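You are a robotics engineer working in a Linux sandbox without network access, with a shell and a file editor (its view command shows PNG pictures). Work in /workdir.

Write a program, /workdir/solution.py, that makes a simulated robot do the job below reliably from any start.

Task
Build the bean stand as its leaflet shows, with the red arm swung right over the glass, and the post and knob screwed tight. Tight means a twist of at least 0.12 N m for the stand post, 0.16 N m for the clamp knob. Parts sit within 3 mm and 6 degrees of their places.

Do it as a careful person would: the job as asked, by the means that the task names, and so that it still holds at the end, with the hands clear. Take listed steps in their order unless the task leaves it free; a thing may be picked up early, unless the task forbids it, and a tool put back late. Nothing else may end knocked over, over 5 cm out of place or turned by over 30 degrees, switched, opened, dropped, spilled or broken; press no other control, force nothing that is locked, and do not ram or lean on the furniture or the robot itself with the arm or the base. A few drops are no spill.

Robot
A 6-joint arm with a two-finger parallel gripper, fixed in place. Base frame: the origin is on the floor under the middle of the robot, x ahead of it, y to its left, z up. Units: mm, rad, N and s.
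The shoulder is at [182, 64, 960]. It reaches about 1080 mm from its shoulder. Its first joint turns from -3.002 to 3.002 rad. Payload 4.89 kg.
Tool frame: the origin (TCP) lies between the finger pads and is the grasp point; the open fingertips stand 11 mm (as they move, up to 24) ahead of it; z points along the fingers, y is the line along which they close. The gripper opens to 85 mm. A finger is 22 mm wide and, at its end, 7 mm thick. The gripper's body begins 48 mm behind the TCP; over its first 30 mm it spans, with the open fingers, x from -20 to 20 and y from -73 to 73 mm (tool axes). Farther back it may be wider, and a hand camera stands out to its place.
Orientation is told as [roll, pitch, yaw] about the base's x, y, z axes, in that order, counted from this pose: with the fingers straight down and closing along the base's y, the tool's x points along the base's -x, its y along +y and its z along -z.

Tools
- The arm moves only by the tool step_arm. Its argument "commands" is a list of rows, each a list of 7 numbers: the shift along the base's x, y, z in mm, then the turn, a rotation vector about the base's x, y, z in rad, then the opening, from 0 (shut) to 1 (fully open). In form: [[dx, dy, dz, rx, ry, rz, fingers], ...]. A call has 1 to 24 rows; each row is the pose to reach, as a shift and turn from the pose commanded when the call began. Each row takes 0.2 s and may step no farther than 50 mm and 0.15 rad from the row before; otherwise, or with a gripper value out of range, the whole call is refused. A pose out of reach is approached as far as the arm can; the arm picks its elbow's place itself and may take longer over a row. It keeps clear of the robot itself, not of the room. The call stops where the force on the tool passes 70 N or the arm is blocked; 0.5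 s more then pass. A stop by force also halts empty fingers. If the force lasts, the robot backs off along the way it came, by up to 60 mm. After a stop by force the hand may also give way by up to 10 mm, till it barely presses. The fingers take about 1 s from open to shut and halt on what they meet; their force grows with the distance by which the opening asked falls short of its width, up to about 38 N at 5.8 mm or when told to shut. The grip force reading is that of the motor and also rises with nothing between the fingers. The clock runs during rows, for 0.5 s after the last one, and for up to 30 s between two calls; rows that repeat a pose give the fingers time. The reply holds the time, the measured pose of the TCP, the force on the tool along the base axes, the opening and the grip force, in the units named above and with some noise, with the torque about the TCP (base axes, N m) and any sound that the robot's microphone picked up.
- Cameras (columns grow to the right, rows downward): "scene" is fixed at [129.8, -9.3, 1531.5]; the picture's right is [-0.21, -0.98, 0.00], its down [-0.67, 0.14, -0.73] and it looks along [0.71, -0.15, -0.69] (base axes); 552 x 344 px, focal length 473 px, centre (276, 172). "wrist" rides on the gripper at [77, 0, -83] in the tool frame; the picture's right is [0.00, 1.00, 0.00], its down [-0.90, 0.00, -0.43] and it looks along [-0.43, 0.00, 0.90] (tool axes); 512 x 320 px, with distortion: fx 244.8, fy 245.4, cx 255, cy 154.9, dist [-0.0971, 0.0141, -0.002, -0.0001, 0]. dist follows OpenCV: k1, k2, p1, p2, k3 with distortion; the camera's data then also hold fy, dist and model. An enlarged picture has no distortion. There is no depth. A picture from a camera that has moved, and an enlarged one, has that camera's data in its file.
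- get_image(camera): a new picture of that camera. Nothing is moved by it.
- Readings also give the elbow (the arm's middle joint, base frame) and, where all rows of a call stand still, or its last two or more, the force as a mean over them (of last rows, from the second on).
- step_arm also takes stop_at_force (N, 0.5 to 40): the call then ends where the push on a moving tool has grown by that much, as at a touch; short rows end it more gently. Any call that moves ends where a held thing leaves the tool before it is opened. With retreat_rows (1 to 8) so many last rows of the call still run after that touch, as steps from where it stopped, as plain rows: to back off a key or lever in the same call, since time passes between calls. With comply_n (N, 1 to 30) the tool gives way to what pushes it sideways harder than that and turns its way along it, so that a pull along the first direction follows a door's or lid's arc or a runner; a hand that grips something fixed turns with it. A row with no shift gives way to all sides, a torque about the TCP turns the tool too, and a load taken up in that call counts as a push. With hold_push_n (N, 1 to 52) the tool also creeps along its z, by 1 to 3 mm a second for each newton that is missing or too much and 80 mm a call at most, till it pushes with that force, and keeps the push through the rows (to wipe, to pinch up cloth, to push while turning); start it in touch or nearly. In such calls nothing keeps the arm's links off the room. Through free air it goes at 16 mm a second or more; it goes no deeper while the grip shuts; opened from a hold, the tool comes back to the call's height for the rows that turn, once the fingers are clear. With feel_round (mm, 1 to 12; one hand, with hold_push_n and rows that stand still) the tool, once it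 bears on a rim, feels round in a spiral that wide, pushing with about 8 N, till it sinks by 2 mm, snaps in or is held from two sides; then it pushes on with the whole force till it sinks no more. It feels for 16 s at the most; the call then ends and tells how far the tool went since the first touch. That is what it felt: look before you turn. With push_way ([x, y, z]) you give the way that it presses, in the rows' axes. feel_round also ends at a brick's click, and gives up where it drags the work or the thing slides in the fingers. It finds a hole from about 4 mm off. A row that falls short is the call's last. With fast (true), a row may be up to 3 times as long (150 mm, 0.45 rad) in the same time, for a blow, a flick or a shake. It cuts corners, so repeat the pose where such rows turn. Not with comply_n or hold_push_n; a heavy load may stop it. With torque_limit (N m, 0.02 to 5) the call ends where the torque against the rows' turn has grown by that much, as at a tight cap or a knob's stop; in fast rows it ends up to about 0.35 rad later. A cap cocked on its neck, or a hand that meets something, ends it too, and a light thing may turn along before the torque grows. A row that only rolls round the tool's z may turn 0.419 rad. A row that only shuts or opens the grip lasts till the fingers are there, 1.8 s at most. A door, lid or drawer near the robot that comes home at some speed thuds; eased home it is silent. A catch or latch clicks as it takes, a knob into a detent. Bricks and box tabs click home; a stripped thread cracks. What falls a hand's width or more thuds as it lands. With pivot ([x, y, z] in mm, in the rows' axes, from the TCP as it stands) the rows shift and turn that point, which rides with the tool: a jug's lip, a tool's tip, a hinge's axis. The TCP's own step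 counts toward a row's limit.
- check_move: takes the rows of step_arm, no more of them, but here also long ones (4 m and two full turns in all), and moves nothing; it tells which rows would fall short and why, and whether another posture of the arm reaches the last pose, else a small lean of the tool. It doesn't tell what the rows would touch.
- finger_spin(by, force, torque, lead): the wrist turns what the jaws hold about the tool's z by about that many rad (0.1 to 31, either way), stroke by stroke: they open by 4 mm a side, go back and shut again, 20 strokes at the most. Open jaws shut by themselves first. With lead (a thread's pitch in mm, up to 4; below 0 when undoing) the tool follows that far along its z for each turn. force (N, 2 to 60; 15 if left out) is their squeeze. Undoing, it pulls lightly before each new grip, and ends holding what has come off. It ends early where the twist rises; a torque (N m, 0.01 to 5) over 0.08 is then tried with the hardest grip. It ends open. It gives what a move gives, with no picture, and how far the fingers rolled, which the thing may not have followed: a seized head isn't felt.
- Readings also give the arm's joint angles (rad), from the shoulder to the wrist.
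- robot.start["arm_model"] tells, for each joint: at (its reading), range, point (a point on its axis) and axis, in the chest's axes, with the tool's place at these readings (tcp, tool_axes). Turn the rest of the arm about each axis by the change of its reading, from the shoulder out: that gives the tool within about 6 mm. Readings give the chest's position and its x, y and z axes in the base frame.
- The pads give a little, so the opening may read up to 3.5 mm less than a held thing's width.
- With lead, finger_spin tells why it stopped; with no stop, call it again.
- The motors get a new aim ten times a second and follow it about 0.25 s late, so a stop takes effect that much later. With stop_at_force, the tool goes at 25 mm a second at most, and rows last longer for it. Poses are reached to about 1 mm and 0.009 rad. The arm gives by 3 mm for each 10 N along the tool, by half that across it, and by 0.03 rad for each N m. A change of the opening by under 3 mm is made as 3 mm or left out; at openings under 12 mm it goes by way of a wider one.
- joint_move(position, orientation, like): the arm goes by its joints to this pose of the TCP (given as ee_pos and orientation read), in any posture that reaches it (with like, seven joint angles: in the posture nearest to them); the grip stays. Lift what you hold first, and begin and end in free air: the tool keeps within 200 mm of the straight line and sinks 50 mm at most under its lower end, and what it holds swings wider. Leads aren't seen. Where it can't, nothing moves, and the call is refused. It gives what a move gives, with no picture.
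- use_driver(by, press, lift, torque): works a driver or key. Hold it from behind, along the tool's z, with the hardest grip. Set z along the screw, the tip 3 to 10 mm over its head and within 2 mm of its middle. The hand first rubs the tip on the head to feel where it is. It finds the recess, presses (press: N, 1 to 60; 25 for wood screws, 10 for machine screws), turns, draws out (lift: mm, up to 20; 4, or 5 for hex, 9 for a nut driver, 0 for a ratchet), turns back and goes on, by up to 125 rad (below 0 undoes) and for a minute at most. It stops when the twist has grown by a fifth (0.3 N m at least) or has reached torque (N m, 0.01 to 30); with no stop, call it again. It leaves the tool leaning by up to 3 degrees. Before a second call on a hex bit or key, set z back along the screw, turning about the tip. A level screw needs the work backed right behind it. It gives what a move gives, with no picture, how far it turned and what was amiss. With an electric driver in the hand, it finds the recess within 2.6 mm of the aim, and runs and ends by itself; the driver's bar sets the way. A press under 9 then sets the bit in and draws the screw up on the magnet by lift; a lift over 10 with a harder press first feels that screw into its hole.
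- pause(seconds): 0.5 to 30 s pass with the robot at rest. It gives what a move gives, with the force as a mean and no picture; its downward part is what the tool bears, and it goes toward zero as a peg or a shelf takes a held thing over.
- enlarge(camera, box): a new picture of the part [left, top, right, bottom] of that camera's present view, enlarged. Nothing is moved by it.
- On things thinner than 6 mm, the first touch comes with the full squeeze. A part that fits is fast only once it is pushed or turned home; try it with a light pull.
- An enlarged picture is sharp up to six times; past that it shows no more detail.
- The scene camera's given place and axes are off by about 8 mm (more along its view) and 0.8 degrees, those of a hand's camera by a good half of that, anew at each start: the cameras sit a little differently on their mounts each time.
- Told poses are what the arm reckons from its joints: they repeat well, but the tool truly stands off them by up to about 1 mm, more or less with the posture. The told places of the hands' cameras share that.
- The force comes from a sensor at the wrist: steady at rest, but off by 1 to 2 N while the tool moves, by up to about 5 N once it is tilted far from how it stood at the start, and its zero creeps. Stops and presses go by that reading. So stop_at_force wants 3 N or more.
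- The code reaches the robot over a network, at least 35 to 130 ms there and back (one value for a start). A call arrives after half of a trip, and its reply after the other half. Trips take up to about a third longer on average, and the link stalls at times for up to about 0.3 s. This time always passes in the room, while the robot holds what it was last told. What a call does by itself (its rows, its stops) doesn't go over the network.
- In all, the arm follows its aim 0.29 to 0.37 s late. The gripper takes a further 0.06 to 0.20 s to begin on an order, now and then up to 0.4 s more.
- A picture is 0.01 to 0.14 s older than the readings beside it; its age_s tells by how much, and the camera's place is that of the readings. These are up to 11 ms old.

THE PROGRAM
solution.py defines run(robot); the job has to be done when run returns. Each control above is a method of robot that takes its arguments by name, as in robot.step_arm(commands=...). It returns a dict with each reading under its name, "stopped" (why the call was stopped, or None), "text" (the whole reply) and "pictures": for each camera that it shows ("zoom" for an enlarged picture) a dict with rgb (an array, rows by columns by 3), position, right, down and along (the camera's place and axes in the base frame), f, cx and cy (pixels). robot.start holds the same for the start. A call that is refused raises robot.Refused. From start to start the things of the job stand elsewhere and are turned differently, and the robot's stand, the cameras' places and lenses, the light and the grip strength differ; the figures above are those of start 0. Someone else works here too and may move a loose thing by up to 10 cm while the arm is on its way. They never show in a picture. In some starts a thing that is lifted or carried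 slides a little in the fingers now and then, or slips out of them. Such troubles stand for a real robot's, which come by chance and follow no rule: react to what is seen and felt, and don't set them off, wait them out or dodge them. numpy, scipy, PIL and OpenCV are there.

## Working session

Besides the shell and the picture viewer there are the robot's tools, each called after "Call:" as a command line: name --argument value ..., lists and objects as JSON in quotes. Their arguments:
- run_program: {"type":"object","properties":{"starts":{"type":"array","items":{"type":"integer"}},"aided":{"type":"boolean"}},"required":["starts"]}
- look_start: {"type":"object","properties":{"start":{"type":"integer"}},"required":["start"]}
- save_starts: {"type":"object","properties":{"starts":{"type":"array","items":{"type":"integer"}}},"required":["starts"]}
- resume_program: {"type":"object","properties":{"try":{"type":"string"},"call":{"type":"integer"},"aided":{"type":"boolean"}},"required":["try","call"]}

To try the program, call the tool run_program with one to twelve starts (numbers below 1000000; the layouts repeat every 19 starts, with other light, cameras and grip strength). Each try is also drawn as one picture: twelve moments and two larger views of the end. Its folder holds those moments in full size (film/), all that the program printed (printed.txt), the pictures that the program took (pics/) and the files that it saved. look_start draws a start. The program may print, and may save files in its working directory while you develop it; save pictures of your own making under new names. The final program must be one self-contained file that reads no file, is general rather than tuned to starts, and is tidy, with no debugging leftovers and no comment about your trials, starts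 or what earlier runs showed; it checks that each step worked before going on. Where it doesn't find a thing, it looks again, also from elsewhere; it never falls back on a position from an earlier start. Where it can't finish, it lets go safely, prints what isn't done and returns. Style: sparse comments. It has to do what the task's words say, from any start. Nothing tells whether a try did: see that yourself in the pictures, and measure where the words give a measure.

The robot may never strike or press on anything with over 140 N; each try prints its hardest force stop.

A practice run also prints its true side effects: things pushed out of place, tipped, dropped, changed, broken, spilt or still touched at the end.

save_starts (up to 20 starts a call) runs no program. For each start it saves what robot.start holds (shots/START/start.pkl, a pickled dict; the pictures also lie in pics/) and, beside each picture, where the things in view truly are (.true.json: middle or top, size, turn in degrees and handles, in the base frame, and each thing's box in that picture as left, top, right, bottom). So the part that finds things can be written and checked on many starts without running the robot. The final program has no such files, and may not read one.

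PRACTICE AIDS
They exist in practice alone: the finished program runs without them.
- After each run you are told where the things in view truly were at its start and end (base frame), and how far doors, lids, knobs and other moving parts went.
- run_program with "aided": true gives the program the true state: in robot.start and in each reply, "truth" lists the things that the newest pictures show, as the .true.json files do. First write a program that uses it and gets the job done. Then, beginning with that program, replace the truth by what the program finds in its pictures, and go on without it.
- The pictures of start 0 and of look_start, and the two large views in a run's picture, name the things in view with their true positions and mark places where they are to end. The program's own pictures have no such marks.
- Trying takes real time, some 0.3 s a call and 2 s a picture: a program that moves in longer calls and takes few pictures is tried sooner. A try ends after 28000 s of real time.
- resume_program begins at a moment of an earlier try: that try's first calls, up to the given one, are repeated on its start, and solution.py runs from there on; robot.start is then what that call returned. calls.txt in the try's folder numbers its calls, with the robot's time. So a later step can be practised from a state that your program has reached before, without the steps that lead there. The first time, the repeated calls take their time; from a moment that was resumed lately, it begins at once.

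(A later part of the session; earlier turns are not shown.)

```bash
cd /workdir && cat dev/p4_find.py; cat dev/p1_head.py
```

```text
# ---------------------------------------------------------------- finding the parts

# Ranges of lightness, red over green and blue over green, as logarithms against the bench's colour.
PAINTS = {
    "red": [(-1.3, 0.2), (0.5, 2.0), (-0.2, 0.35)],
    "blue": [(-1.4, 0.0), (-0.6, -0.12), (0.33, 1.3)],
    "yellow": [(-1.2, 0.2), (0.05, 0.33), (-2.2, -0.7)],
    "slate": [(-1.1, -0.3), (-0.2, -0.04), (0.06, 0.3)],
    "black": [(-3.0, -0.4), (-0.08, 0.06), (-0.06, 0.1)],
    "pale": [(-0.35, 0.6), (-0.08, 0.06), (-0.06, 0.1)],
    "white": [(-0.7, 0.8), (-0.08, 0.08), (-0.1, 0.08)],
    "steel": [(-0.6, 0.8), (-0.08, 0.2), (-0.3, 0.08)],
}


def paint_matches(picture, uv, white, paints):
    """For each paint, how well, from 0 to 1, these pixels suit it."""
    red, green, blue = np.moveaxis(np.log(picture.colours(uv) / white + 0.05), -1, 0)
    values = (red + green + blue) / 3, red - green, blue - green
    heed = 1 if picture.heed is None else picture.colours(uv, picture.heed)
    for paint in paints:
        miss = sum((np.maximum(np.maximum(low - value, value - high), 0) / give) ** 2
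                   for value, (low, high), give in zip(values, PAINTS[paint], (0.15, 0.06, 0.06)))
        yield heed / (1 + miss)


class Overview:
    """Pictures laid over one another level by level, as if seen from straight above.

    Its layers: the edges that run in each of several ways, the paints, upright edges, and the weights.
    """

    CELL, LEVEL, WAYS, BORDER = 2.0, 4.0, 8, 80
    ONE, ZERO = 120, 64  # how the layers' values are kept as bytes
    WALLS, WEIGHT = -2, -1

    def __init__(self, pictures, bench, white, low, high):
        self.bench, self.low = bench, np.array(low, float)
        self.size = np.ceil((high - self.low) / self.CELL).astype(int)
        ticks = [np.arange(count + 2 * self.BORDER) for count in self.size]
        self.cells = combinations(*ticks).reshape(len(ticks[0]), -1, 2).astype(np.float32)
        self.sheets = [self.flatten(picture, white) for picture in pictures]
        self.layers, self.weights = {}, {}

    def flatten(self, picture, white):
        """The picture's layers as cast on the bench."""
        eye = picture.lens.at
        grain = (eye[2] - self.bench) / 280
        ticks = np.arange(-100, 101) * 4 * grain
        ground = combinations(eye[0] + ticks, eye[1] + ticks, self.bench).reshape(len(ticks), -1, 3)
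        weight = picture.shows(ground) * np.maximum(unit(eye - ground)[..., 2] - 0.5, 0) * 2 / grain
        column, row, columns, rows = cv2.boundingRect((weight > 0).astype(np.uint8))

        def finer(values):
            return cv2.resize(values[row:row + rows, column:column + columns].astype(np.float32), None, fx=4, fy=4)

        uv = finer(picture.pixels(ground))
        flat = picture.colours(uv)
        light = cv2.blur(flat.mean(2), (9, 9))[..., None] + 60
        dx, dy = (cv2.Sobel(flat, -1, *way, scale=0.125) / light for way in ((0, 1), (1, 0)))
        xx, xy, yy = (dx * dx).sum(2), (dx * dy).sum(2), (dy * dy).sum(2)

        def edges(x, y):
            along = ((yy - xx) * (x * x - y * y) - 4 * xy * x * y) / (xx + yy + 0.03 ** 2)
            return cv2.GaussianBlur(np.maximum(along, 0).astype(np.float32), (0, 0), 1.0)

        ways = [edges(*heading(way * np.pi / self.WAYS)[:2]) for way in range(self.WAYS)]
        clutter = cv2.GaussianBlur(np.mean(ways, axis=0), (0, 0), 6)
        walls = edges(*np.moveaxis(unit(finer(ground - eye)[..., :2]), -1, 0))
        layers = [*(way - clutter for way in ways), *paint_matches(picture, uv, white, PAINTS), walls - clutter, 1]
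        weight = cv2.erode(finer(weight), np.ones((7, 7)))
        layers = [np.clip(layer * weight * self.ONE + self.ZERO + 0.5, 0, 255).astype(np.uint8) for layer in layers]
        return eye, ground[row, column, :2] - 1.5 * grain, grain, layers

    def overlay(self, level, index, radius=0):
        """With a radius: the lesser of the values that far to the left and right, as each picture sees it."""
        total = np.full(self.cells.shape[:2], -self.ZERO * len(self.sheets), np.int16)
        for eye, corner, grain, layers in self.sheets:
            spread = (eye[2] - self.bench) / max(eye[2] - self.bench - level * self.LEVEL, 20)
            foot = (eye[:2] - self.low) / self.CELL + self.BORDER
            scale = self.CELL * spread / grain
            x, y = (eye[:2] - corner) / grain - foot * scale
            sheet = cv2.warpAffine(layers[index], np.array([[scale, 0, y], [0, scale, x]]), self.cells.shape[1::-1],
                                   flags=cv2.INTER_LINEAR | cv2.WARP_INVERSE_MAP, borderValue=self.ZERO)
            if radius:
                side = unit(self.cells - foot.astype(np.float32)) * np.float32([1, -1]) * (radius / self.CELL)
                sheet = np.minimum(*(cv2.remap(sheet, self.cells[..., ::-1] + way, None, cv2.INTER_LINEAR,
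                                               borderValue=self.ZERO) for way in (side, -side)))
            total += sheet
        return total

    def layer(self, level, index, radius=0):
        if level not in self.weights:
            self.weights[level] = self.overlay(level, self.WEIGHT) + self.ONE // 10
        if (level, index, radius) not in self.layers:
            mean = self.overlay(level, index, radius) * np.float32(self.ONE) / self.weights[level]
            self.layers[level, index, radius] = np.clip(np.rint(mean), -127, 127).astype(np.int8)
        return self.layers[level, index, radius]

    def gather(self, points, kinds):
        """The mean over these points of their layers, for every place to which they could be shifted."""
        cells = np.round(points / [self.CELL, self.CELL, self.LEVEL]).astype(int) + [self.BORDER, self.BORDER, 0]
        total = np.zeros(self.size, np.int16)
        for (x, y, level), kind in zip(cells, kinds):
            total += self.layer(level, *kind)[x:x + self.size[0], y:y + self.size[1]]
        return total / np.float32(self.ONE * len(points))

    def likely_frames(self, shape, rest, taken, count):
        """The places, away from the points taken, at which a part that rests so suits the pictures best."""
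        eye = rest.inner(UP * 3000 + [30, 20, 0])
        points, tangents = shape.edges(eye)
        chosen = np.linspace(0, len(points) - 1, 70).astype(int)
        points, tangents = rest.outer(points[chosen]), tangents[chosen] @ rest.axes.T
        spots = rest.outer(shape.spots[~shape.hides(shape.spots, eye)][::2])
        paint = [(self.WAYS + list(PAINTS).index(shape.paint),)] * len(spots)
        standing = shape.round and abs(rest.axes[2, 2]) > 0.99
        walls = 0
        if standing and shape.height > 60:
            heights = np.linspace(0.3, 0.85, 4) * shape.height
            radii = [int(round(apart(shape.skin[np.abs(shape.skin[:, 2] - h) < 2], UP).max())) for h in heights]
            walls = self.gather(rest.outer(np.outer(heights, UP)), [(self.WALLS, r) for r in radii])
        best, turn = np.zeros(self.size), np.zeros(self.size)
        for yaw in [0.0] if standing else np.arange(72) * np.pi / 36:
            ways = np.round((np.arctan2(tangents[:, 1], tangents[:, 0]) + yaw) / np.pi * self.WAYS).astype(int)
            turned = upright([0, 0, 0], yaw)
            edges = self.gather(turned.outer(points), zip(ways % self.WAYS))
            score = (edges + walls) * self.gather(turned.outer(spots), paint)
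            turn[score > best] = yaw
            best = np.maximum(best, score)
        peaks = np.argwhere((best == ndimage.maximum_filter(best, 11)) & (best > 0.02))
        frames, least = [], 0
        for peak in peaks[np.argsort(-best[tuple(peaks.T)])]:
            if len(frames) == count or best[tuple(peak)] < least:
                break
            frame = upright([*(self.low + peak * self.CELL), self.bench], turn[tuple(peak)]) @ rest
            if np.mean(taken.query(frame.outer(shape.spots))[0] < 4) < 0.2:
                frames.append(frame)
                least = least or 0.5 * best[tuple(peak)]
        return frames


def edge_merit(picture, uv, normals, blur):
    """For each set of pixels, by how much more the picture's edges run with the part's than across them."""
    along, across = (edge_support(picture, uv, way, blur).mean(1) for way in (normals, normals[:, ::-1] * [1, -1]))
    return along - across


def best_shift(pictures, shape, frame, shifts, blur):
    """The merit and the frame after that one of the shifts that suits the pictures best."""
    merit = np.zeros(len(shifts))
    for picture in pictures:
        points, _, normals = outline(picture, shape, frame)
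        few = slice(None, None, len(points) // 100 + 1)
        if len(points) > 20:
            uv = picture.pixels(frame.outer(points[few]) + shifts[:, None])
            merit += edge_merit(picture, uv, normals[few], blur * picture.scale(frame.outer(shape.middle)))
    return merit.max(), Frame(frame.at + shifts[merit.argmax()], frame.axes)


def prop_up(pictures, shape, frame, bench):
    """The frame, leaned and shifted in ever smaller steps for as long as that suits the pictures better."""
    for angle in (0.4, 0.4, 0.2, 0.2, 0.1, 0.1, 0.05):
        middle, ticks = Frame(frame.outer(shape.middle)), np.linspace(-30, 30, 9) * angle
        shifts, options = combinations(ticks, ticks, ticks[1:-1]), []
        for axis in [*circle(1, 0, 8), UP, -UP, 0 * UP]:
            turned = middle @ Frame(np.zeros(3), spin(axis * angle)) @ middle.inverse() @ frame
            turned.at[2] += max(bench - turned.outer(shape.spots)[:, 2].min(), 0)
            possible = shifts[shifts[:, 2] > bench - 3 - turned.outer(shape.spots)[:, 2].min()]
            options.append(best_shift(pictures, shape, turned, possible, max(4 * angle, 0.8)))
        frame = max(options, key=lambda option: option[0])[1]
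    return frame


def scour(pictures, shape, rest, place, reach):
    """The frames, within reach of that place, at which a part that rests so suits the pictures best."""
    ticks = np.arange(-reach, reach + 1, 2.5)
    shifts, found = combinations(ticks, ticks, 0), []
    count = 1 if shape.round and abs(rest.axes[2, 2]) > 0.99 else int(0.8 * shape.length)
    for yaw in np.arange(count) * 2 * np.pi / count:
        frame = upright(place, yaw) @ rest
        frame.at[:2] += (place - frame.outer(shape.middle))[:2]
        found.append(best_shift(pictures, shape, frame, shifts, 1.2))
    frames = []
    for _, frame in sorted(found, key=lambda option: -option[0]):
        if all(np.trace(frame.axes.T @ other.axes) < 2.7 for other in frames):
            frames.append(frame)
    return frames[:3]


def judge(pictures, shape, frame, white, others=(), reach=4.0, lift=0.0):
    """How well, from 0 to 1, the best pictures bear out a part near that frame, and where they have it."""
    worth = [p.shows(frame.outer(shape.spots)).mean() ** 2 * p.scale(frame.at) for p in pictures]
    views = []
    for picture in [pictures[i] for i in np.argsort(worth)[::-1][:5] if worth[i] > 0.4 * max(worth)]:
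        points, _, normals = outline(picture, shape, frame, others)
        spots = frame.outer(shape.spots[~shape.hides(shape.spots, frame.inner(picture.lens.at))])
        spots = spots[picture.shows(spots)]
        few = np.flatnonzero(points[:, 2] >= shape.sunk * stands(frame))[::len(points) // 150 + 1]
        if len(few) > 20 and len(spots) > 5:
            paint, = paint_matches(picture, picture.pixels(spots), white, [shape.paint])
            views.append((picture, points[few], normals[few], paint.mean()))
    if not views:
        return 0.0, frame
    for step in (reach / 2, reach / 5):
        ticks = np.arange(-2, 3) * step
        turns = [0] if shape.round and abs(frame.axes[2, 2]) > 0.99 else ticks / shape.length * 1.5
        changes = combinations(ticks, ticks, np.unique(ticks[::2] * lift / reach), 0, 0, turns)
        middle = Frame(frame.outer(shape.middle))
        score = 0
        for picture, points, normals, paint in views:
            points = middle.inner(frame.outer(points)) @ spin(changes[:, 3:]).transpose(0, 2, 1) + changes[:, None, :3]
            uv = picture.pixels(middle.outer(points))
            score = score + edge_merit(picture, uv, normals, 0.6 * step * picture.scale(frame.at)) * paint / len(views)
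        frame = moved(middle, changes[score.argmax()]) @ middle.inverse() @ frame
    return float(score.max()), frame


def stereo_points(left, right, contrast):
    """Points on whatever two pictures, taken side by side, both show with at least that contrast."""
    baseline = right.lens.at - left.lens.at
    down = unit(np.cross(left.lens.axes[:, 2] + right.lens.axes[:, 2], baseline))
    axes = np.array([unit(baseline), down, np.cross(unit(baseline), down)])
    focal, most = left.focal[0], 160
    rays = combinations(np.arange(-170, 170), np.arange(-300 - most, 300), focal).reshape(340, -1, 3)
    rays = rays[..., [1, 0, 2]] / focal @ axes
    gain = 160 / np.percentile(left.rgb, 80)
    views = [np.clip(p.colours(p.pixels(p.lens.at + 300 * rays), p.rgb) * gain, 0, 255).astype(np.uint8)
             for p in (left, right)]
    matcher = cv2.StereoSGBM_create(0, most, 5, P1=600, P2=2400, disp12MaxDiff=1, uniquenessRatio=10,
                                    speckleWindowSize=80, speckleRange=1)
    shift = matcher.compute(*views)[::2, ::2] / 16
    texture = cv2.blur(np.abs(cv2.Sobel(views[0], cv2.CV_32F, 1, 0, scale=0.125)).max(2), (3, 3))[::2, ::2]
    near = (shift > 12) & (texture >= contrast)
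    points = left.lens.at + rays[::2, ::2][near] * (focal * np.linalg.norm(baseline) / shift[near])[:, None]
    return points[left.shows(points, 4) & right.shows(points, 4)]


def surfaces(rows, known, contrast):
    """The points on which two or more pairs of pictures agree, but for those on the known points."""
    clouds = []
    for left, right in (pair for row in rows for pair in zip(row, row[1:])):
        points = stereo_points(left, right, contrast)
        for picture in (left, right):
            points = points[cKDTree(picture.pixels(known)).query(picture.pixels(points), distance_upper_bound=5)[0] > 5]
        clouds.append(np.unique(np.round(points / 3), axis=0) * 3)
    points = np.vstack(clouds)
    votes = sum(cKDTree(cloud).query(points, distance_upper_bound=6)[0] < 6 for cloud in clouds)
    return points[votes > 1]


def bench_look(points, pictures):
    """The height and the colour of the largest level surface."""
    counts, heights = np.histogram(points[:, 2], np.arange(300.5, 1100, 3))
    level = points[np.abs(points[:, 2] - heights[np.convolve(counts, [1, 2, 1], "same").argmax()] - 1.5) < 8][::20]
    colours = np.vstack([p.colours(p.pixels(level)[None])[0][p.shows(level)] for p in pictures])
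    return float(np.mean(level[:, 2])), np.median(colours, axis=0)


def boards(points, bench):
    """Points all over, and behind, the leaning boards whose printed parts are among these points."""
    tall, filled = points[points[:, 2] > bench + 110], [np.empty((0, 3))]
    cells = tuple(np.clip(np.round(tall[:, :2] / 15).astype(int) + 100, 0, 249).T)
    taken = np.zeros((250, 250), bool)
    taken[cells] = True
    groups = ndimage.label(taken, np.ones((3, 3)))[0][cells]
    for group in np.flatnonzero(np.bincount(groups) > 200):
        own = flat = tall[groups == group]
        for _ in range(3):
            normal = np.linalg.eigh(np.cov(flat.T))[1][:, 0]
            off = np.abs((own - flat.mean(0)) @ normal)
            flat = own[off <= np.percentile(off, 85)]
        uphill = unit(UP - normal * normal[2])
        board = Frame(flat.mean(0), np.array([np.cross(uphill, normal), uphill, normal]).T)
        (left, _, _), (right, top, _) = np.percentile(board.inner(own), [0.2, 99.8], axis=0)
        foot = (bench - board.at[2]) / max(uphill[2], 0.5)
        face = board.outer(combinations(np.arange(left - 15, right + 15, 3), np.arange(foot, top + 250, 5), 0))
        face[:, 2] = np.minimum(face[:, 2], own[:, 2].max() + 20)
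        filled.append(face)
    return np.vstack(filled)
"""Builds the bean stand: cradle, glass, post, sleeve, arm, knob, hopper, rod and cover."""
from contextlib import suppress
from copy import copy
from dataclasses import dataclass, field
from functools import partial
from itertools import product

import cv2
import numpy as np
from scipy import ndimage
from scipy.spatial import ConvexHull, Delaunay, cKDTree
from scipy.spatial.transform import Rotation

UP = np.array([0.0, 0.0, 1.0])
FINGERS_DOWN = np.diag([-1.0, 1.0, -1.0])
FULL_OPENING = 85.0

# The wrist camera on its mount: place, and the picture's right, down and along, in tool axes.
LENS_AT = np.array([77.0, 0.0, -84.0])
LENS_AXES = np.array([[0.0, 1.0, 0.0], [-0.9028, 0.0, -0.43], [-0.43, 0.0, 0.9028]])


class Trouble(Exception):
    """A step did not work out."""


class NoWay(Trouble):
    """A part is out of reach, or hemmed in."""


class Unseen(Trouble):
    """A part is out of the camera's view."""


class Dropped(Trouble):
    """The held part has left the fingers."""


def spin(rotvec):
    return Rotation.from_rotvec(rotvec).as_matrix()


def unit(v):
    return v / np.maximum(np.linalg.norm(v, axis=-1, keepdims=True), 1e-9)


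def heading(angle):
    return np.array([np.cos(angle), np.sin(angle), 0.0])


def wrap(angle):
    return (angle + np.pi) % (2 * np.pi) - np.pi


def apart(a, b):
    """Horizontal distance."""
    return np.linalg.norm(np.asarray(a)[..., :2] - np.asarray(b)[..., :2], axis=-1)


def combinations(*ticks):
    return np.stack(np.meshgrid(*ticks, indexing="ij"), -1).reshape(-1, len(ticks)).astype(float)


def circle(radius, height=0.0, count=24):
    angle = (np.arange(count) + 0.5) * 2 * np.pi / count
    return np.stack([radius * np.cos(angle), radius * np.sin(angle), np.full(count, height)], -1)


@dataclass
class Frame:
    """A place and three axes (columns)."""
    at: np.ndarray
    axes: np.ndarray = field(default_factory=lambda: np.eye(3))

    def outer(self, points):
        return np.asarray(points) @ self.axes.T + self.at

    def inner(self, points):
        return (np.asarray(points) - self.at) @ self.axes

    def __matmul__(self, other):
        return Frame(self.outer(other.at), self.axes @ other.axes)

    def inverse(self):
        return Frame(-self.at @ self.axes, self.axes.T)

    @property
    def yaw(self):
        return np.arctan2(self.axes[1, 0], self.axes[0, 0])


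def upright(at, yaw=0.0):
    return Frame(np.array(at, float), spin(UP * yaw))


def leaning(frame):
    return np.arccos(np.clip(frame.axes[2, 2], -1, 1))


def stands(frame):
    return leaning(frame) < 0.2


def tool_frame(pose):
    """A pose is x, y, z, yaw and the tilt about the line along which the fingers close."""
    return Frame(np.array(pose[:3], float), spin(UP * pose[3]) @ spin([0, pose[4], 0]) @ FINGERS_DOWN)


def tip_reach(opening):
    """How far the fingertips stand ahead of the TCP."""
    return np.sqrt(57.0 ** 2 - (opening / 2 - 5.5) ** 2) - 32.4
```

```bash
cd /workdir && cat dev/p7_job.py
```

```text
# ---------------------------------------------------------------- the job

@dataclass
class Grasp:
    width: float  # between the pads
    tips: float  # height of the fingertips over the part's foot
    depth: float  # from the fingertips to the middle of the contact
    x: float = 0.0  # along the part
    shut: float = 0.0  # the opening asked for


@dataclass
class Seat:
    on: str  # the part that takes it
    x: float  # where along that part
    height: float  # of its foot over that part's foot, when home
    entry: float  # how far above home it first meets anything
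    turns: float = 0.0  # of its thread


GRASPS = {
    "cradle": Grasp(58, 8.5, 8), "glass": Grasp(57, 47, 18, shut=52), "post": Grasp(12, 82, 18),
    "sleeve": Grasp(21.5, 8, 11), "arm": Grasp(14, 3.5, 5, x=50), "knob": Grasp(35.7, 5, 7),
    "hopper": Grasp(56, 58, 13), "rod": Grasp(12, 76, 14), "cover": Grasp(23.5, 12.5, 5.5),
}
POST_BY_ITS_BODY = Grasp(20, 63.5, 4)
ARM_BY_ITS_RING = Grasp(38, 2, 6, x=SPAN)
ARM_BY_ITS_HUB = Grasp(26, 6, 8)
COVER_WITH_THE_HOPPER = Grasp(56.5, -7, 9)
FALLEN_GRASPS = {
    "cradle": [Grasp(58, 14, 6)], "glass": [Grasp(53.5, 42, 8, shut=47)], "sleeve": [Grasp(21.5, 19, 5)],
    "post": [Grasp(20, 50, 6), Grasp(20, 24, 6), Grasp(12, 88, 5)], "knob": [Grasp(35.7, 14, 4)],
    "hopper": [Grasp(56, 67, 10)], "rod": [Grasp(12, 60, 6), Grasp(12, 36, 6), Grasp(12, 86, 6)],
    "cover": [Grasp(23.5, 18, 3)],
}
SLANTS = (0, 0.25, 0.5, 0.65, 0.8, 0.95, -0.3, -0.6)  # of the hand, toward the top of a fallen part

# In the leaflet's order.
SEATS = {
    "cradle": Seat("base", SPAN, 14.2, 5), "glass": Seat("cradle", 0, 4.2, 20),
    "post": Seat("base", 0, 14.3, 9.5, turns=3), "sleeve": Seat("post", 0, 71.2, 61),
    "arm": Seat("post", 0, 101.2, 31), "knob": Seat("post", 0, 122.8, 9.5, turns=6),
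    "hopper": Seat("arm", SPAN, -16.0, 30), "rod": Seat("hopper", 0, 22.0, 12), "cover": Seat("hopper", 0, 78.8, 49),
}
THREAD_PITCH = 1.25
SNUG, FIRM = 0.11, 0.25
TIGHT = {"post": 0.12, "knob": 0.16}
PLAY = 0.8  # of the hopper and the rod in the arm's ring
ATTEMPTS = 5


def in_hand(grasp, tilt, flip=False):
    """A part's frame in the tool's, when it is taken upright with the tool tilted so."""
    height = grasp.tips + grasp.depth * np.cos(tilt) + 8 * abs(np.sin(tilt))
    axes = tool_frame([0, 0, 0, 0, tilt]).axes.T @ spin(UP * np.pi * flip)
    contact = np.array([0, 0, tip_reach(grasp.width) - grasp.depth])
    return Frame(contact - axes @ [grasp.x, 0, height], axes)


def hold_tilt(hold):
    """The tool's tilt when the part that it holds so is upright."""
    axis = FINGERS_DOWN @ hold.axes[:, 2]
    return -np.arctan2(axis[0], axis[2])


def pose_for(hold, foot, yaw, lean=0.0):
    """The pose that has a held part's foot at that point: upright, or leaning toward the fingers' level."""
    tilt = hold_tilt(hold)
    pose = np.array([0, 0, 0, yaw, tilt - np.sign(tilt) * lean])
    pose[:3] = foot - tool_frame(pose).outer(hold.at)
    return pose


def cheapest(options):
    """Of options that begin with their cost, the cheapest one that is possible at all; or None."""
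    return min((option for option in options if option[0] < np.inf), key=lambda option: option[0], default=None)


class Job(Scene):
    def __init__(self, robot):
        super().__init__(robot)
        self.grasp = None
        self.free_spots = None
        self.blocked = []
        self.retrying = False

    # ---- planning

    def home(self, name):
        """The frame at which a part is to end."""
        seat = SEATS[name]
        under = self.frames[seat.on]
        foot = under.outer([seat.x, 0, seat.height])
        return upright(foot, self.frames["base"].yaw) if name == "arm" else Frame(foot, under.axes)

    def is_home(self, name):
        """Whether the part is on its seat, be it still at the start of its thread."""
        frame, home = self.frames[name], self.home(name)
        return (name != self.held and stands(frame) and apart(frame.at, home.at) < 4
                and -4 < frame.at[2] - home.at[2] < 2.5 + SEATS[name].turns * THREAD_PITCH)

    def mouth(self, name):
        """Where the part's foot first meets anything on its way home."""
        if name == "cover":
            return self.frames["rod"].outer(UP * SHAPES["rod"].height)
        return self.home(name).outer(UP * SEATS[name].entry)

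    def hover(self, name):
        """How far above home the part is clear of all that it goes into."""
        return 75.0 if name == "rod" else SEATS[name].entry + 15

    def look_height(self, name):
        return SHAPES[name].height - GRASPS[name].tips + 45

    def pose_cost(self, relief, poses, points, rise):
        """The cost of having the hand at these poses and that far above: low with room and reach to spare."""
        spare = min(self.linkage.spare(pose + [0, 0, up, 0, 0]) for pose in poses for up in (0, rise))
        room = min(relief.clearance(tool_frame(pose).outer(points)) for pose in poses) if spare >= 0 else -1
        if room < 0:
            return np.inf
        tool = tool_frame(poses[0])
        tried = sum(apart(tool.at, old.at) < 20 and abs(tool.axes[:, 1] @ old.axes[:, 1]) > 0.85
                    for old in self.blocked)
        return 60 / (room + 2) + 40 / (spare + 4) + 0.5 * abs(poses[0][3] - self.linkage.bearing(poses[0])) + 12 * tried

    def choose_yaw(self, relief, hold, foot, opening, rise, yaws=None, sweep=(0.0,), sight=None, lean=0.0):
        """The best yaw for having a part, held so, at that foot: its cost and itself."""
        points = hand_points(opening)
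        bearing = self.linkage.bearing(foot)
        best = (np.inf, None)
        for yaw in bearing + (np.arange(-22, 23) * 0.13 if yaws is None else wrap(np.array(yaws) - bearing)):
            poses = [pose_for(hold, foot, yaw + turn, lean) for turn in sweep]
            cost = self.pose_cost(relief, poses, points, rise)
            if cost < best[0] and sight is not None:
                eye = tool_frame(poses[0] + [0, 0, rise, 0, 0]).outer(LENS_AT)
                cost += 3 * (relief.rise(np.linspace(sight, eye, 30)[8:]) > 15)
            if cost < best[0]:
                best = (cost, yaw)
        return best

    def choose_place(self, name, hold):
        """The cost and the yaw of putting a part, held so, in its seat."""
        seat, home = SEATS[name], self.home(name)
        if abs(hold_tilt(hold)) > (0.06 if seat.turns else 0.85):
            return np.inf, None
        yaws = [home.yaw - (tool_frame(pose_for(hold, home.at, 0.0)) @ hold).yaw] if name == "arm" else None
        sweep = (0.0, -0.9, -1.8, -2.6) if seat.turns else (0.0,)
        in_line = [other for other in self.done if apart(self.frames[other].at, home.at) < 15]
        relief = self.relief([name, "base", *in_line])
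        return self.choose_yaw(relief, hold, home.at, GRASPS[name].width + 14, self.hover(name), yaws, sweep)

    def choose_spot(self, name, hold, width, lean):
        """The cost and the pose of putting a held part down on the bench, leaning by no more than it did."""
        shape, relief, options = SHAPES[name], self.relief([name]), []
        hold = hold @ Frame(shape.middle * [1, 1, 0])
        spread = circle(shape.length / 2 if not shape.round or lean > 0.3 else shape.bodies[0].radius, 3)
        spread = np.vstack([spread * [k, k, 1] for k in (0.3, 0.65, 1)])
        rated = [(relief.rise(spot + spread) + 0.02 * abs(apart(spot, self.linkage.pivot) - 680), spot)
                 for spot in self.free_spots]
        spots = []
        for _, spot in sorted(rated, key=lambda option: option[0]):
            if (len(spots) < 5 and relief.clearance(spot + spread * [0.8, 0.8, 1]) >= 3
                    and all(apart(spot, other) > 50 for other in spots)):
                spots.append(spot)
        for rest in sorted([Frame(np.zeros(3))] + shape.falls, key=leaning):
            resting = leaning(rest)
            if options or resting > lean + 0.1:
                break
            for spot in spots:
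                inward = self.linkage.bearing(spot) + np.pi
                foot = spot + UP * rest.at[2] + heading(inward) * rest.at[0]
                yaws = inward + np.pi * (hold_tilt(hold) > 0) + np.arange(-3, 4) * 0.2 if resting else None
                cost, yaw = self.choose_yaw(relief, hold, foot, min(width + 18, FULL_OPENING), 80, yaws, lean=resting)
                if yaw is not None:
                    options.append((cost + 40 * resting, pose_for(hold, foot, yaw, resting)))
        return cheapest(options) or (np.inf, None)

    def choose_grasp(self, name, grasp, play, onward=None):
        """The hold and the yaw for taking a standing part. onward: the cost of what follows, for a hold."""
        frame, relief = self.frames[name], self.relief([name])
        best = (np.inf, None, None)
        for tilt in (0.0, 0.15, -0.15, 0.3, -0.3, 0.42, -0.42, 0.52, 0.62, 0.72):
            for flip in (False, True) if name == "arm" else (False,):
                cost = 12 * abs(tilt) + 2 * flip
                if cost + 5 > best[0]:
                    continue
                hold = in_hand(grasp, tilt, flip)
                yaws = [frame.yaw - np.pi * flip] if name == "arm" else None
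                taking, yaw = self.choose_yaw(relief, hold, frame.at, min(grasp.width + play, FULL_OPENING),
                                              self.look_height(name), yaws, sight=frame.at + UP * SHAPES[name].height)
                if yaw is not None:
                    cost += taking + (onward(hold) if onward else 0)
                    best = min(best, (cost, hold, yaw), key=lambda choice: choice[0])
        if best[1] is None:
            raise NoWay(f"no way to take the {name}")
        return best[1:]

    def choose_fallen_grasp(self, name, play):
        """The grasp, hold and pose for taking a part that is not upright, slantwise, so that it can be raised."""
        shape, frames, relief = SHAPES[name], [self.frames[name]], self.relief([name])
        lean, floor, options = leaning(frames[0]), frames[0].outer(shape.skin)[:, 2].min(), []
        if name == "sleeve":
            frames.append(frames[0] @ Frame(UP * shape.height, FINGERS_DOWN))
        for frame, grasp in product(frames, FALLEN_GRASPS.get(name, [])):
            contact, points = frame.outer(UP * grasp.tips), hand_points(min(grasp.width + play, FULL_OPENING))
            bearing = self.linkage.bearing(contact)
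            towards = [np.arctan2(frame.axes[1, 2], frame.axes[0, 2])] if lean < 2.9 else np.arange(6) * np.pi / 3
            for toward, side, slant in combinations(towards, [1, -1], SLANTS):
                depth = min(grasp.depth, (contact[2] - floor - 2 - 11 * abs(np.sin(slant))) / np.cos(slant))
                pose = np.array([0, 0, 0, bearing + wrap(toward + np.pi * (side < 0) - bearing), side * slant])
                pose[:3] = contact - tool_frame(pose).outer(UP * (tip_reach(grasp.width) - depth))
                cost = self.pose_cost(relief, [pose], points, 70) + max(-depth, 0)
                if cost < np.inf:
                    hold = tool_frame(pose).inverse() @ frame
                    options.append((cost + self.choose_spot(name, hold, grasp.width, lean)[0], grasp, hold, pose))
        if not cheapest(options):
            raise NoWay(f"no way to take the fallen {name}")
        return cheapest(options)[1:]

    def vantage(self, name, pose, mouth):
        """A pose near the given one from which the held part hides little of this one about its mouth."""
        shape, frame, relief, options = SHAPES[name], self.frames[name], self.relief(), []
        for back, side in [(45, 0), (30, 0), (30, 35), (30, -35), (0, 50), (0, -50), (-25, 55), (-25, -55), (0, 0)]:
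            shifted = pose + [*(heading(pose[3]) * back + heading(pose[3] + np.pi / 2) * side), 0, 0]
            shifted[2] += max(relief.rise(tool_frame(shifted).outer(self.carried())) - 10, 0)
            if self.linkage.spare(shifted) >= 0:
                tool = tool_frame(shifted)
                points = outline(self.expected_view(tool), shape, frame, self.screens(name, frame, tool))[0]
                seen = np.sum(np.linalg.norm(frame.outer(points) - mouth, axis=1) < 40)
                options.append((-seen * (1 - abs(side) / 500 - (shifted[2] - pose[2]) / 300), shifted))
        if not options:
            raise Trouble(f"no way to look at the {name}")
        return cheapest(options)[1]

    # ---- taking and putting down

    def measure_hold(self):
        """Sees how the held part, which is about upright, sits in the fingers."""
        shape, reach = SHAPES[self.held], tip_reach(self.grasp.width)
        tool = self.hand.measured
        frame = tool @ self.hold
        play = max(frame.at[2] + shape.height - tool.outer(UP * reach)[2], 3.0)
        picture = self.close_up(shape, frame, 7.0, -UP * play)
        tool = picture.tool
        contact = Frame(tool.outer(UP * (reach - self.grasp.depth)), spin(UP * self.hand.pose[3]))
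        slides = combinations(np.arange(-3, 3.1), 0, -np.arange(-3, play + 1), 0, np.arange(-8, 9) * 0.025, 0)
        costs = np.minimum(np.abs(slides), 12) @ [0.01, 0, 0.004, 0, 0.6, 0]
        frame = search(picture, shape, tool @ self.hold, slides, 1.0, pivot=contact, costs=costs)
        frame, share, _ = fit_part([picture], shape, frame, [1, 0.4, 1, 0.004, 0.02, 0.004], axes=tool.axes)
        hold = tool.inverse() @ frame
        note("hold", self.held, picture, shape, frame, share, (), hold.at - self.hold.at, np.degrees(Rotation.from_matrix(hold.axes @ self.hold.axes.T).as_rotvec()))
        if share < 0.25:
            raise Trouble(f"the {self.held} is not seen in the fingers")
        self.hold = hold

    def come_down(self, name, goal):
        if not self.hand.go(goal, stop_at_force=6):
            self.blocked.append(tool_frame(goal))
            raise Trouble(f"the fingers met something on the way down to the {name}")

    def straddle(self, name, hold, yaw, opening):
        """Comes down round a standing part with open fingers, looking at it on the way."""
        hand, before = self.hand, self.frames[name]
        hand.grip(opening)
        above = np.array([0, 0, self.look_height(name), 0, 0])
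        self.travel(pose_for(hold, before.at, yaw) + above)
        frame = self.measure(name, 6.0, lifts=np.arange(-6, 7, 2) if name == "hopper" else 0)
        if name not in self.done and not self.retrying:
            self.check_neighbours()
        goal = pose_for(hold, frame.at, yaw + wrap(frame.yaw - before.yaw) * (name == "arm"))
        hand.go(goal + above, goal + above - [0, 0, 35, 0, 0])
        self.come_down(name, goal)
        with suppress(Unseen):
            if name not in self.done and apart(self.measure(name, 3.0).at, frame.at) > 2.5:
                raise Trouble(f"the {name} has moved")

    def close_on(self, name, grasp, hold):
        self.hand.grip(grasp.shut)
        log("gripped", name, self.hand.measured.inner(self.frames[name].at) - hold.at, self.hand.opening, self.hand.reading["gripper_force"], self.hand.pose[3:])
< truncated lines 281-338 >
...hand.pose + [*shift, 0, 0], step=5, stop_at_force=10)
        self.frames[name] = Frame(frame.at + 0.7 * (hand.pose - pose)[:3] * [1, 1, 0], frame.axes)
        hand.climb(hand.pose[2] + 60)
        self.look_again(name)

    def look_again(self, name):
        seen, frame = self.look_closely(name, self.frames[name])
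        if seen < 0.31:
            raise Trouble(f"the {name} did not stay where it was put")
        self.frames[name] = frame

    def set_down(self):
        """Puts the held part on a free spot of the bench, upright if there is a way."""
        hand, name, width = self.hand, self.held, self.grasp.width
        goal = self.choose_spot(name, self.hold, width, leaning(hand.measured @ self.hold))[1]
        if goal is None:
            raise Trouble(f"no room to put the {name} down")
        self.travel(goal + [0, 0, 50, 0, 0])
        planned = tool_frame(goal) @ self.hold
        if stands(planned):
            with suppress(Trouble):
                self.measure_hold()
            goal = pose_for(self.hold, planned.at, goal[3])
            hand.go(goal + [0, 0, 50, 0, 0])
        hand.go(goal - [0, 0, 4, 0, 0], step=5, stop_at_force=4)
        frame = hand.measured @ self.hold
        log("set down", name, frame.at - planned.at, np.degrees(np.arccos(min(frame.axes[2, 2], 1))), goal[3:])
        self.frames[name], self.held = Frame(np.array([*frame.at[:2], planned.at[2]]), planned.axes), None
        if stands(planned):
            self.frames[name] = upright(self.frames[name].at, frame.yaw)
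        hand.grip(width + 18)
        hand.climb(hand.pose[2] + 80)
        if not stands(planned):
            self.look_again(name)

    def fetch(self, name):
        """Takes a part such that it can be put in, if need be by way of a better place on the bench."""
        for _ in range(6):
            if not (self.held or self.pick(name) or self.pick_neighbour(name)):
                self.drag_clear(name)
            elif self.grasp is GRASPS[name] and self.choose_place(name, self.hold)[1] is not None:
                return
            else:
                self.set_down()
        raise Trouble(f"no way to hold the {name} for putting it in")

    # ---- putting in

    def bring(self, name):
        """Brings the held part to just over its seat. Returns the yaw to put it in with."""
        hand, seat = self.hand, SEATS[name]
        yaw = self.choose_place(name, self.hold)[1]
        guide = "rod" if name == "cover" else seat.on
        over = pose_for(self.hold, self.home(name).at + UP * self.hover(name), yaw)
        self.travel(self.vantage(guide, over, self.mouth(name)))
        for other in dict.fromkeys(["base"] * (name == "arm") + [seat.on, guide]):
            self.measure(other)
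        self.measure_hold()
        if self.choose_place(name, self.hold)[1] is None:
            raise Trouble(f"the {name} has slid too far in the fingers")
        if name == "arm":
            yaw += wrap(self.home(name).yaw - (tool_frame(pose_for(self.hold, UP, yaw)) @ self.hold).yaw)
        goal = pose_for(self.hold, self.mouth(name) + UP * 4, yaw)
        above = [*goal[:2], max(hand.pose[2], goal[2]), *goal[3:]]
        hand.go(hand.raised(above[2] - hand.pose[2]), above, *[goal] * (name != "rod"), step=20)
        self.measure_hold()
        log("over seat", name, (hand.measured @ self.hold).at - self.mouth(name), goal[3:])
        return yaw

    def insert(self, name):
        hand, seat = self.hand, SEATS[name]
        yaw = self.bring(name)
        home, mouth = self.home(name), self.mouth(name)
        hand.go(pose_for(self.hold, mouth + UP * 3, yaw), step=5, stop_at_force=6)
        way = unit(home.at - mouth)
        for attempt in range(4):
            depth = (home.at - (hand.measured @ self.hold).at) @ way + 4
            if attempt % 2 == 0:
                hand.go(hand.pose + [*(way * depth), 0, 0], step=5, stop_at_force=8, comply_n=1.5)
            else:
                hand.follow([hand.pose] * 4, hold_push_n=8, feel_round=1.5 + attempt, push_way=[*map(float, way)])
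            hand.adopt()
            short = (hand.measured @ self.hold).at - home.at
            log("inserted", name, attempt, short, hand.reading["contact_force"])
            if short[2] < seat.turns * THREAD_PITCH + 3.5:
                break
        else:
            raise Trouble(f"the {name} did not go in")
        self.frames[name], self.held = home, None
        if seat.turns:
            self.run_down(2 * np.pi * seat.turns - 1.8)
            if name == "knob":
                self.twist(SNUG)
        hand.grip(GRASPS[name].width + 14)
        hand.go(hand.raised(self.look_height(name) - 15 + 25 * (name in ("sleeve", "cover"))), step=20)
        self.measure(name, 3.0, seated=True)
        log("placed", name, (frame := self.frames[name]).at - home.at, np.degrees(frame.axes[:2, 2]), np.degrees(wrap(frame.yaw - home.yaw)), self.frames["base"].inner(frame.at), true_yaws(self.robot))

    def fit(self, name):
        if not self.is_home(name):
            self.fetch(name)
            self.insert(name)
        if not self.is_home(name):
            raise Trouble(f"the {name} does not sit in its place")
        self.done.append(name)

    # ---- screwing

    def run_down(self, angle):
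        """Spins the part between the fingers down the free length of its thread."""
        while angle > 0.3:
            reading = self.robot.finger_spin(by=min(angle, 15.6), force=25, torque=0.08, lead=THREAD_PITCH)
            self.hand.reading = reading
            self.hand.adopt()
            log(reading["text"].splitlines()[-2:], self.hand.pose)
            if "stopped" in reading["text"]:
                return
            angle -= max(float(reading["fingers rolled"]), 0.5)

    def felt_twist(self, pauses=2):
        readings = [self.hand.reading] + [self.robot.pause(seconds=0.5) for _ in range(pauses)]
        return float(np.mean([reading["moment"][2] for reading in readings]))

    def twist(self, torque, enough=np.inf, snug=False):
        """Turns what stands between the open fingers, step by step, until it resists with that torque.

        Where the fingers slip first, a twist that passes enough again and again will do.
        """
        hand, opening, felt = self.hand, self.hand.opening, [0.0]
        first = self.linkage.bearing(hand.pose) + 1.6
        advance = -np.array([0, 0, THREAD_PITCH / (2 * np.pi), 1, 0])
        for _ in range(3):
            hand.go([*hand.pose[:3], first, 0.0])
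            rest = self.felt_twist(5)
            hand.grip(0)
            while hand.pose[3] > first - 3.2:
                hand.go(hand.pose + advance * (0.07 if snug or max(felt) > 0.09 else 0.22))
                felt.append(self.felt_twist() - rest)
                if felt[-1] > torque or sum(value > enough for value in felt) > 3:
                    log("  twist", np.array(felt[-14:]), len(felt), hand.reading["contact_force"])
                    hand.grip(opening)
                    return
            log("  twist on", np.array(felt[-14:]), hand.reading["contact_force"])
            hand.grip(opening)
        raise Trouble("the thread does not come tight")

    def tighten(self, name):
        grasp = POST_BY_ITS_BODY if name == "post" else GRASPS[name]
        hold = in_hand(grasp, 0.0)
        self.straddle(name, hold, self.choose_place(name, hold)[1], grasp.width + 14)
        gap = self.frames[name].at[2] - self.home(name).at[2]
        if gap > 2:
            self.run_down(2 * np.pi * gap / THREAD_PITCH)
            self.hand.grip(grasp.width + 14)
        self.twist(FIRM, 1.2 * TIGHT[name], snug=name == "knob" and gap <= 2)
        self.hand.go(self.hand.raised(self.look_height(name)), step=20)
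        log("tightened", name, true_yaws(self.robot))
        self.frames[name] = self.home(name)
        self.measure("base")
        gap = self.measure(name).at[2] - self.home(name).at[2]
        log("placed", name, self.frames[name].at - self.home(name).at)
        if gap > 2.5:
            raise Trouble(f"the {name} is not screwed right down")

    # ---- swinging the arm

    def swing(self, angle):
        """Takes what stands between the open fingers, and by it swings the arm about the post."""
        hand, hub, opening = self.hand, self.frames["arm"].at, self.hand.opening
        hand.grip(0)
        arc = [np.array([*upright(hub, turn).outer(hand.pose[:3] - hub), hand.pose[3] + turn, hand.pose[4]])
               for turn in np.linspace(0, angle, 6)]
        hand.follow(arc + arc[-1:], stop_at_force=6)
        log("swung", np.degrees(angle), hand.reading["contact_force"], hand.opening)
        hand.grip(opening)
        for name in self.done[self.done.index("arm"):]:
            self.frames[name] = upright(hub, angle) @ upright(hub).inverse() @ self.frames[name]

    def swing_arm(self, lead=0.0):
        """Swings the arm over the glass, and by the lead beyond. Returns whether it had to be moved."""
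        more = 0.0
        for attempt in range(4):
            hold, yaw = self.choose_grasp("arm", ARM_BY_ITS_RING, 18)
            self.travel(self.linkage.within_reach(
                pose_for(hold, self.frames["arm"].at, yaw) + [0, 0, self.look_height("arm") + 20, 0, 0]))
            self.measure("base")
            arm = upright(self.frames["arm"].at, self.frames["arm"].yaw)
            picture = self.close_up(SHAPES["arm"], arm, 25)
            turns = combinations(0, 0, [-1, 0, 1], 0, [0, 0.025, 0.05], np.arange(-0.3, 0.3, 0.008))
            self.frames["arm"] = search(picture, SHAPES["arm"], arm, turns, 1.2, self.screens("arm", arm), arm)
            off = wrap(self.home("arm").yaw + lead - self.measure("arm", 1.5).yaw)
            log("arm off by", np.degrees(off), true_yaws(self.robot))
            if abs(off) < (0.007 + 0.002 * attempt if attempt else 0.011):
                return attempt > 0
            more += np.clip(off, -0.02, 0.02) * (attempt > 0)
            self.straddle("arm", hold, yaw + wrap(self.frames["arm"].yaw - arm.yaw), ARM_BY_ITS_RING.width + 14)
            self.swing(wrap(self.home("arm").yaw + lead - self.frames["arm"].yaw) + more)
        raise Trouble("the arm does not stay over the glass")

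    def clamp_arm(self):
        """Tightens the knob with the arm over the glass. The knob drags the arm along a little."""
        self.swing_arm(lead=0.01)
        for _ in range(4):
            self.tighten("knob")
            if not self.swing_arm():
                return
        raise Trouble("the arm does not stay over the glass")

    def keep_over_glass(self, name, grasp, leeway):
        """Makes sure that the hopper is still over the glass, or else swings it back by the part fitted last."""
        middle = SHAPES["hopper"].middle
        for attempt in range(4):
            for pose in self.viewpoints(self.frames["hopper"].outer(middle))[:1]:
                self.travel(pose)
            aside = self.measure("base").inner(self.measure("hopper", 6.0).outer(middle))[1]
            log("hopper aside", aside, self.frames["base"].inner(self.frames["hopper"].outer(UP * 42)), true_offsets(self.robot))
            if abs(aside) < leeway + 0.3 * attempt:
                return
            self.straddle(name, *self.choose_grasp(name, grasp, 14), grasp.width + 14)
            self.swing(-(aside + PLAY * np.sign(aside)) / SPAN)
        raise Trouble("the hopper does not stay over the glass")

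    # ---- the whole

    def begin(self):
        self.hand.adopt()
        self.survey(rows=self.first_look())
        places = np.array([frame.at[:2] for frame in self.frames.values()])
        spots = combinations(*(np.arange(low, high, 20) for low, high in zip(places.min(0), places.max(0))), self.bench)
        self.free_spots = spots[Delaunay(places).find_simplex(spots[:, :2]) >= 0]

    def recover(self, name, trouble):
        """Gets the hand clear after a trouble with that part, and looks anew at how things stand."""
        hand, name = self.hand, self.held or name
        hand.adopt()
        if self.held and (isinstance(trouble, Dropped) or hand.opening < self.grasp.width - 4.5):
            frame, home = hand.measured @ self.hold, self.home(name)
            below = upright([*frame.at[:2], self.bench], frame.yaw)
            self.frames[name] = home if apart(frame.at, home.at) < 20 else below
            self.held = None
        if not self.held:
            hand.grip(max(hand.opening, GRASPS[name].width) + 14)
        hand.climb(self.survey_height)
        if not self.held:
            hand.grip(FULL_OPENING)
        self.survey([name] * (name not in (self.held, *self.done)))

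    def persist(self, name, step):
        """Does a step with that part, and begins it anew after each trouble."""
        trouble = None
        for attempt in range(ATTEMPTS):
            self.retrying = attempt > 0
            try:
                if trouble and name:
                    self.recover(name, trouble)
                if self.held and attempt > 1:
                    self.set_down()
                return step()
            except (Trouble, ValueError, self.robot.Refused) as error:
                trouble = error
                print(f"Trouble: {trouble}.")
                log("RETRY", repr(trouble), self.hand.reading["t"], self.hand.pose, "" if isinstance(trouble, Trouble) else traceback.format_exc())
        raise Trouble(str(trouble))

    def withdraw(self):
        """Puts down whatever is held, and takes the hand away."""
        hand = self.hand
        hand.adopt()
        if self.held:
            with suppress(Trouble, ValueError, self.robot.Refused):
                hand.climb(self.survey_height)
                self.set_down()
        if self.held:
            with suppress(Dropped):
                hand.go(hand.raised(self.bench - hand.pose[2]), step=5, stop_at_force=4)
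        hand.grip(hand.opening + 14)
        hand.climb(self.survey_height)


def run(robot):
    job = Job(robot)
    after = {
        "post": ("screwing the post tight", partial(job.tighten, "post")),
        "knob": ("clamping the arm over the glass", job.clamp_arm),
        "rod": ("checking the hopper's place", partial(job.keep_over_glass, "rod", GRASPS["rod"], 1.2)),
        "cover": ("the last check", partial(job.keep_over_glass, "cover", COVER_WITH_THE_HOPPER, 1.8)),
    }
    steps = [(None, "finding the parts", job.begin)]
    for name in SEATS:
        steps.append((name, f"fitting the {name}", partial(job.fit, name)))
        if name in after:
            steps.append((name, *after[name]))
    try:
        while steps:
            job.persist(steps[0][0], steps[0][2])
            steps.pop(0)
        print("The bean stand is built.")
    except Trouble as trouble:
        print(f"Stopped: {trouble}. Not done: {', '.join(words for _, words, _ in steps)}.")
    with suppress(Trouble, robot.Refused):
        job.withdraw()
```

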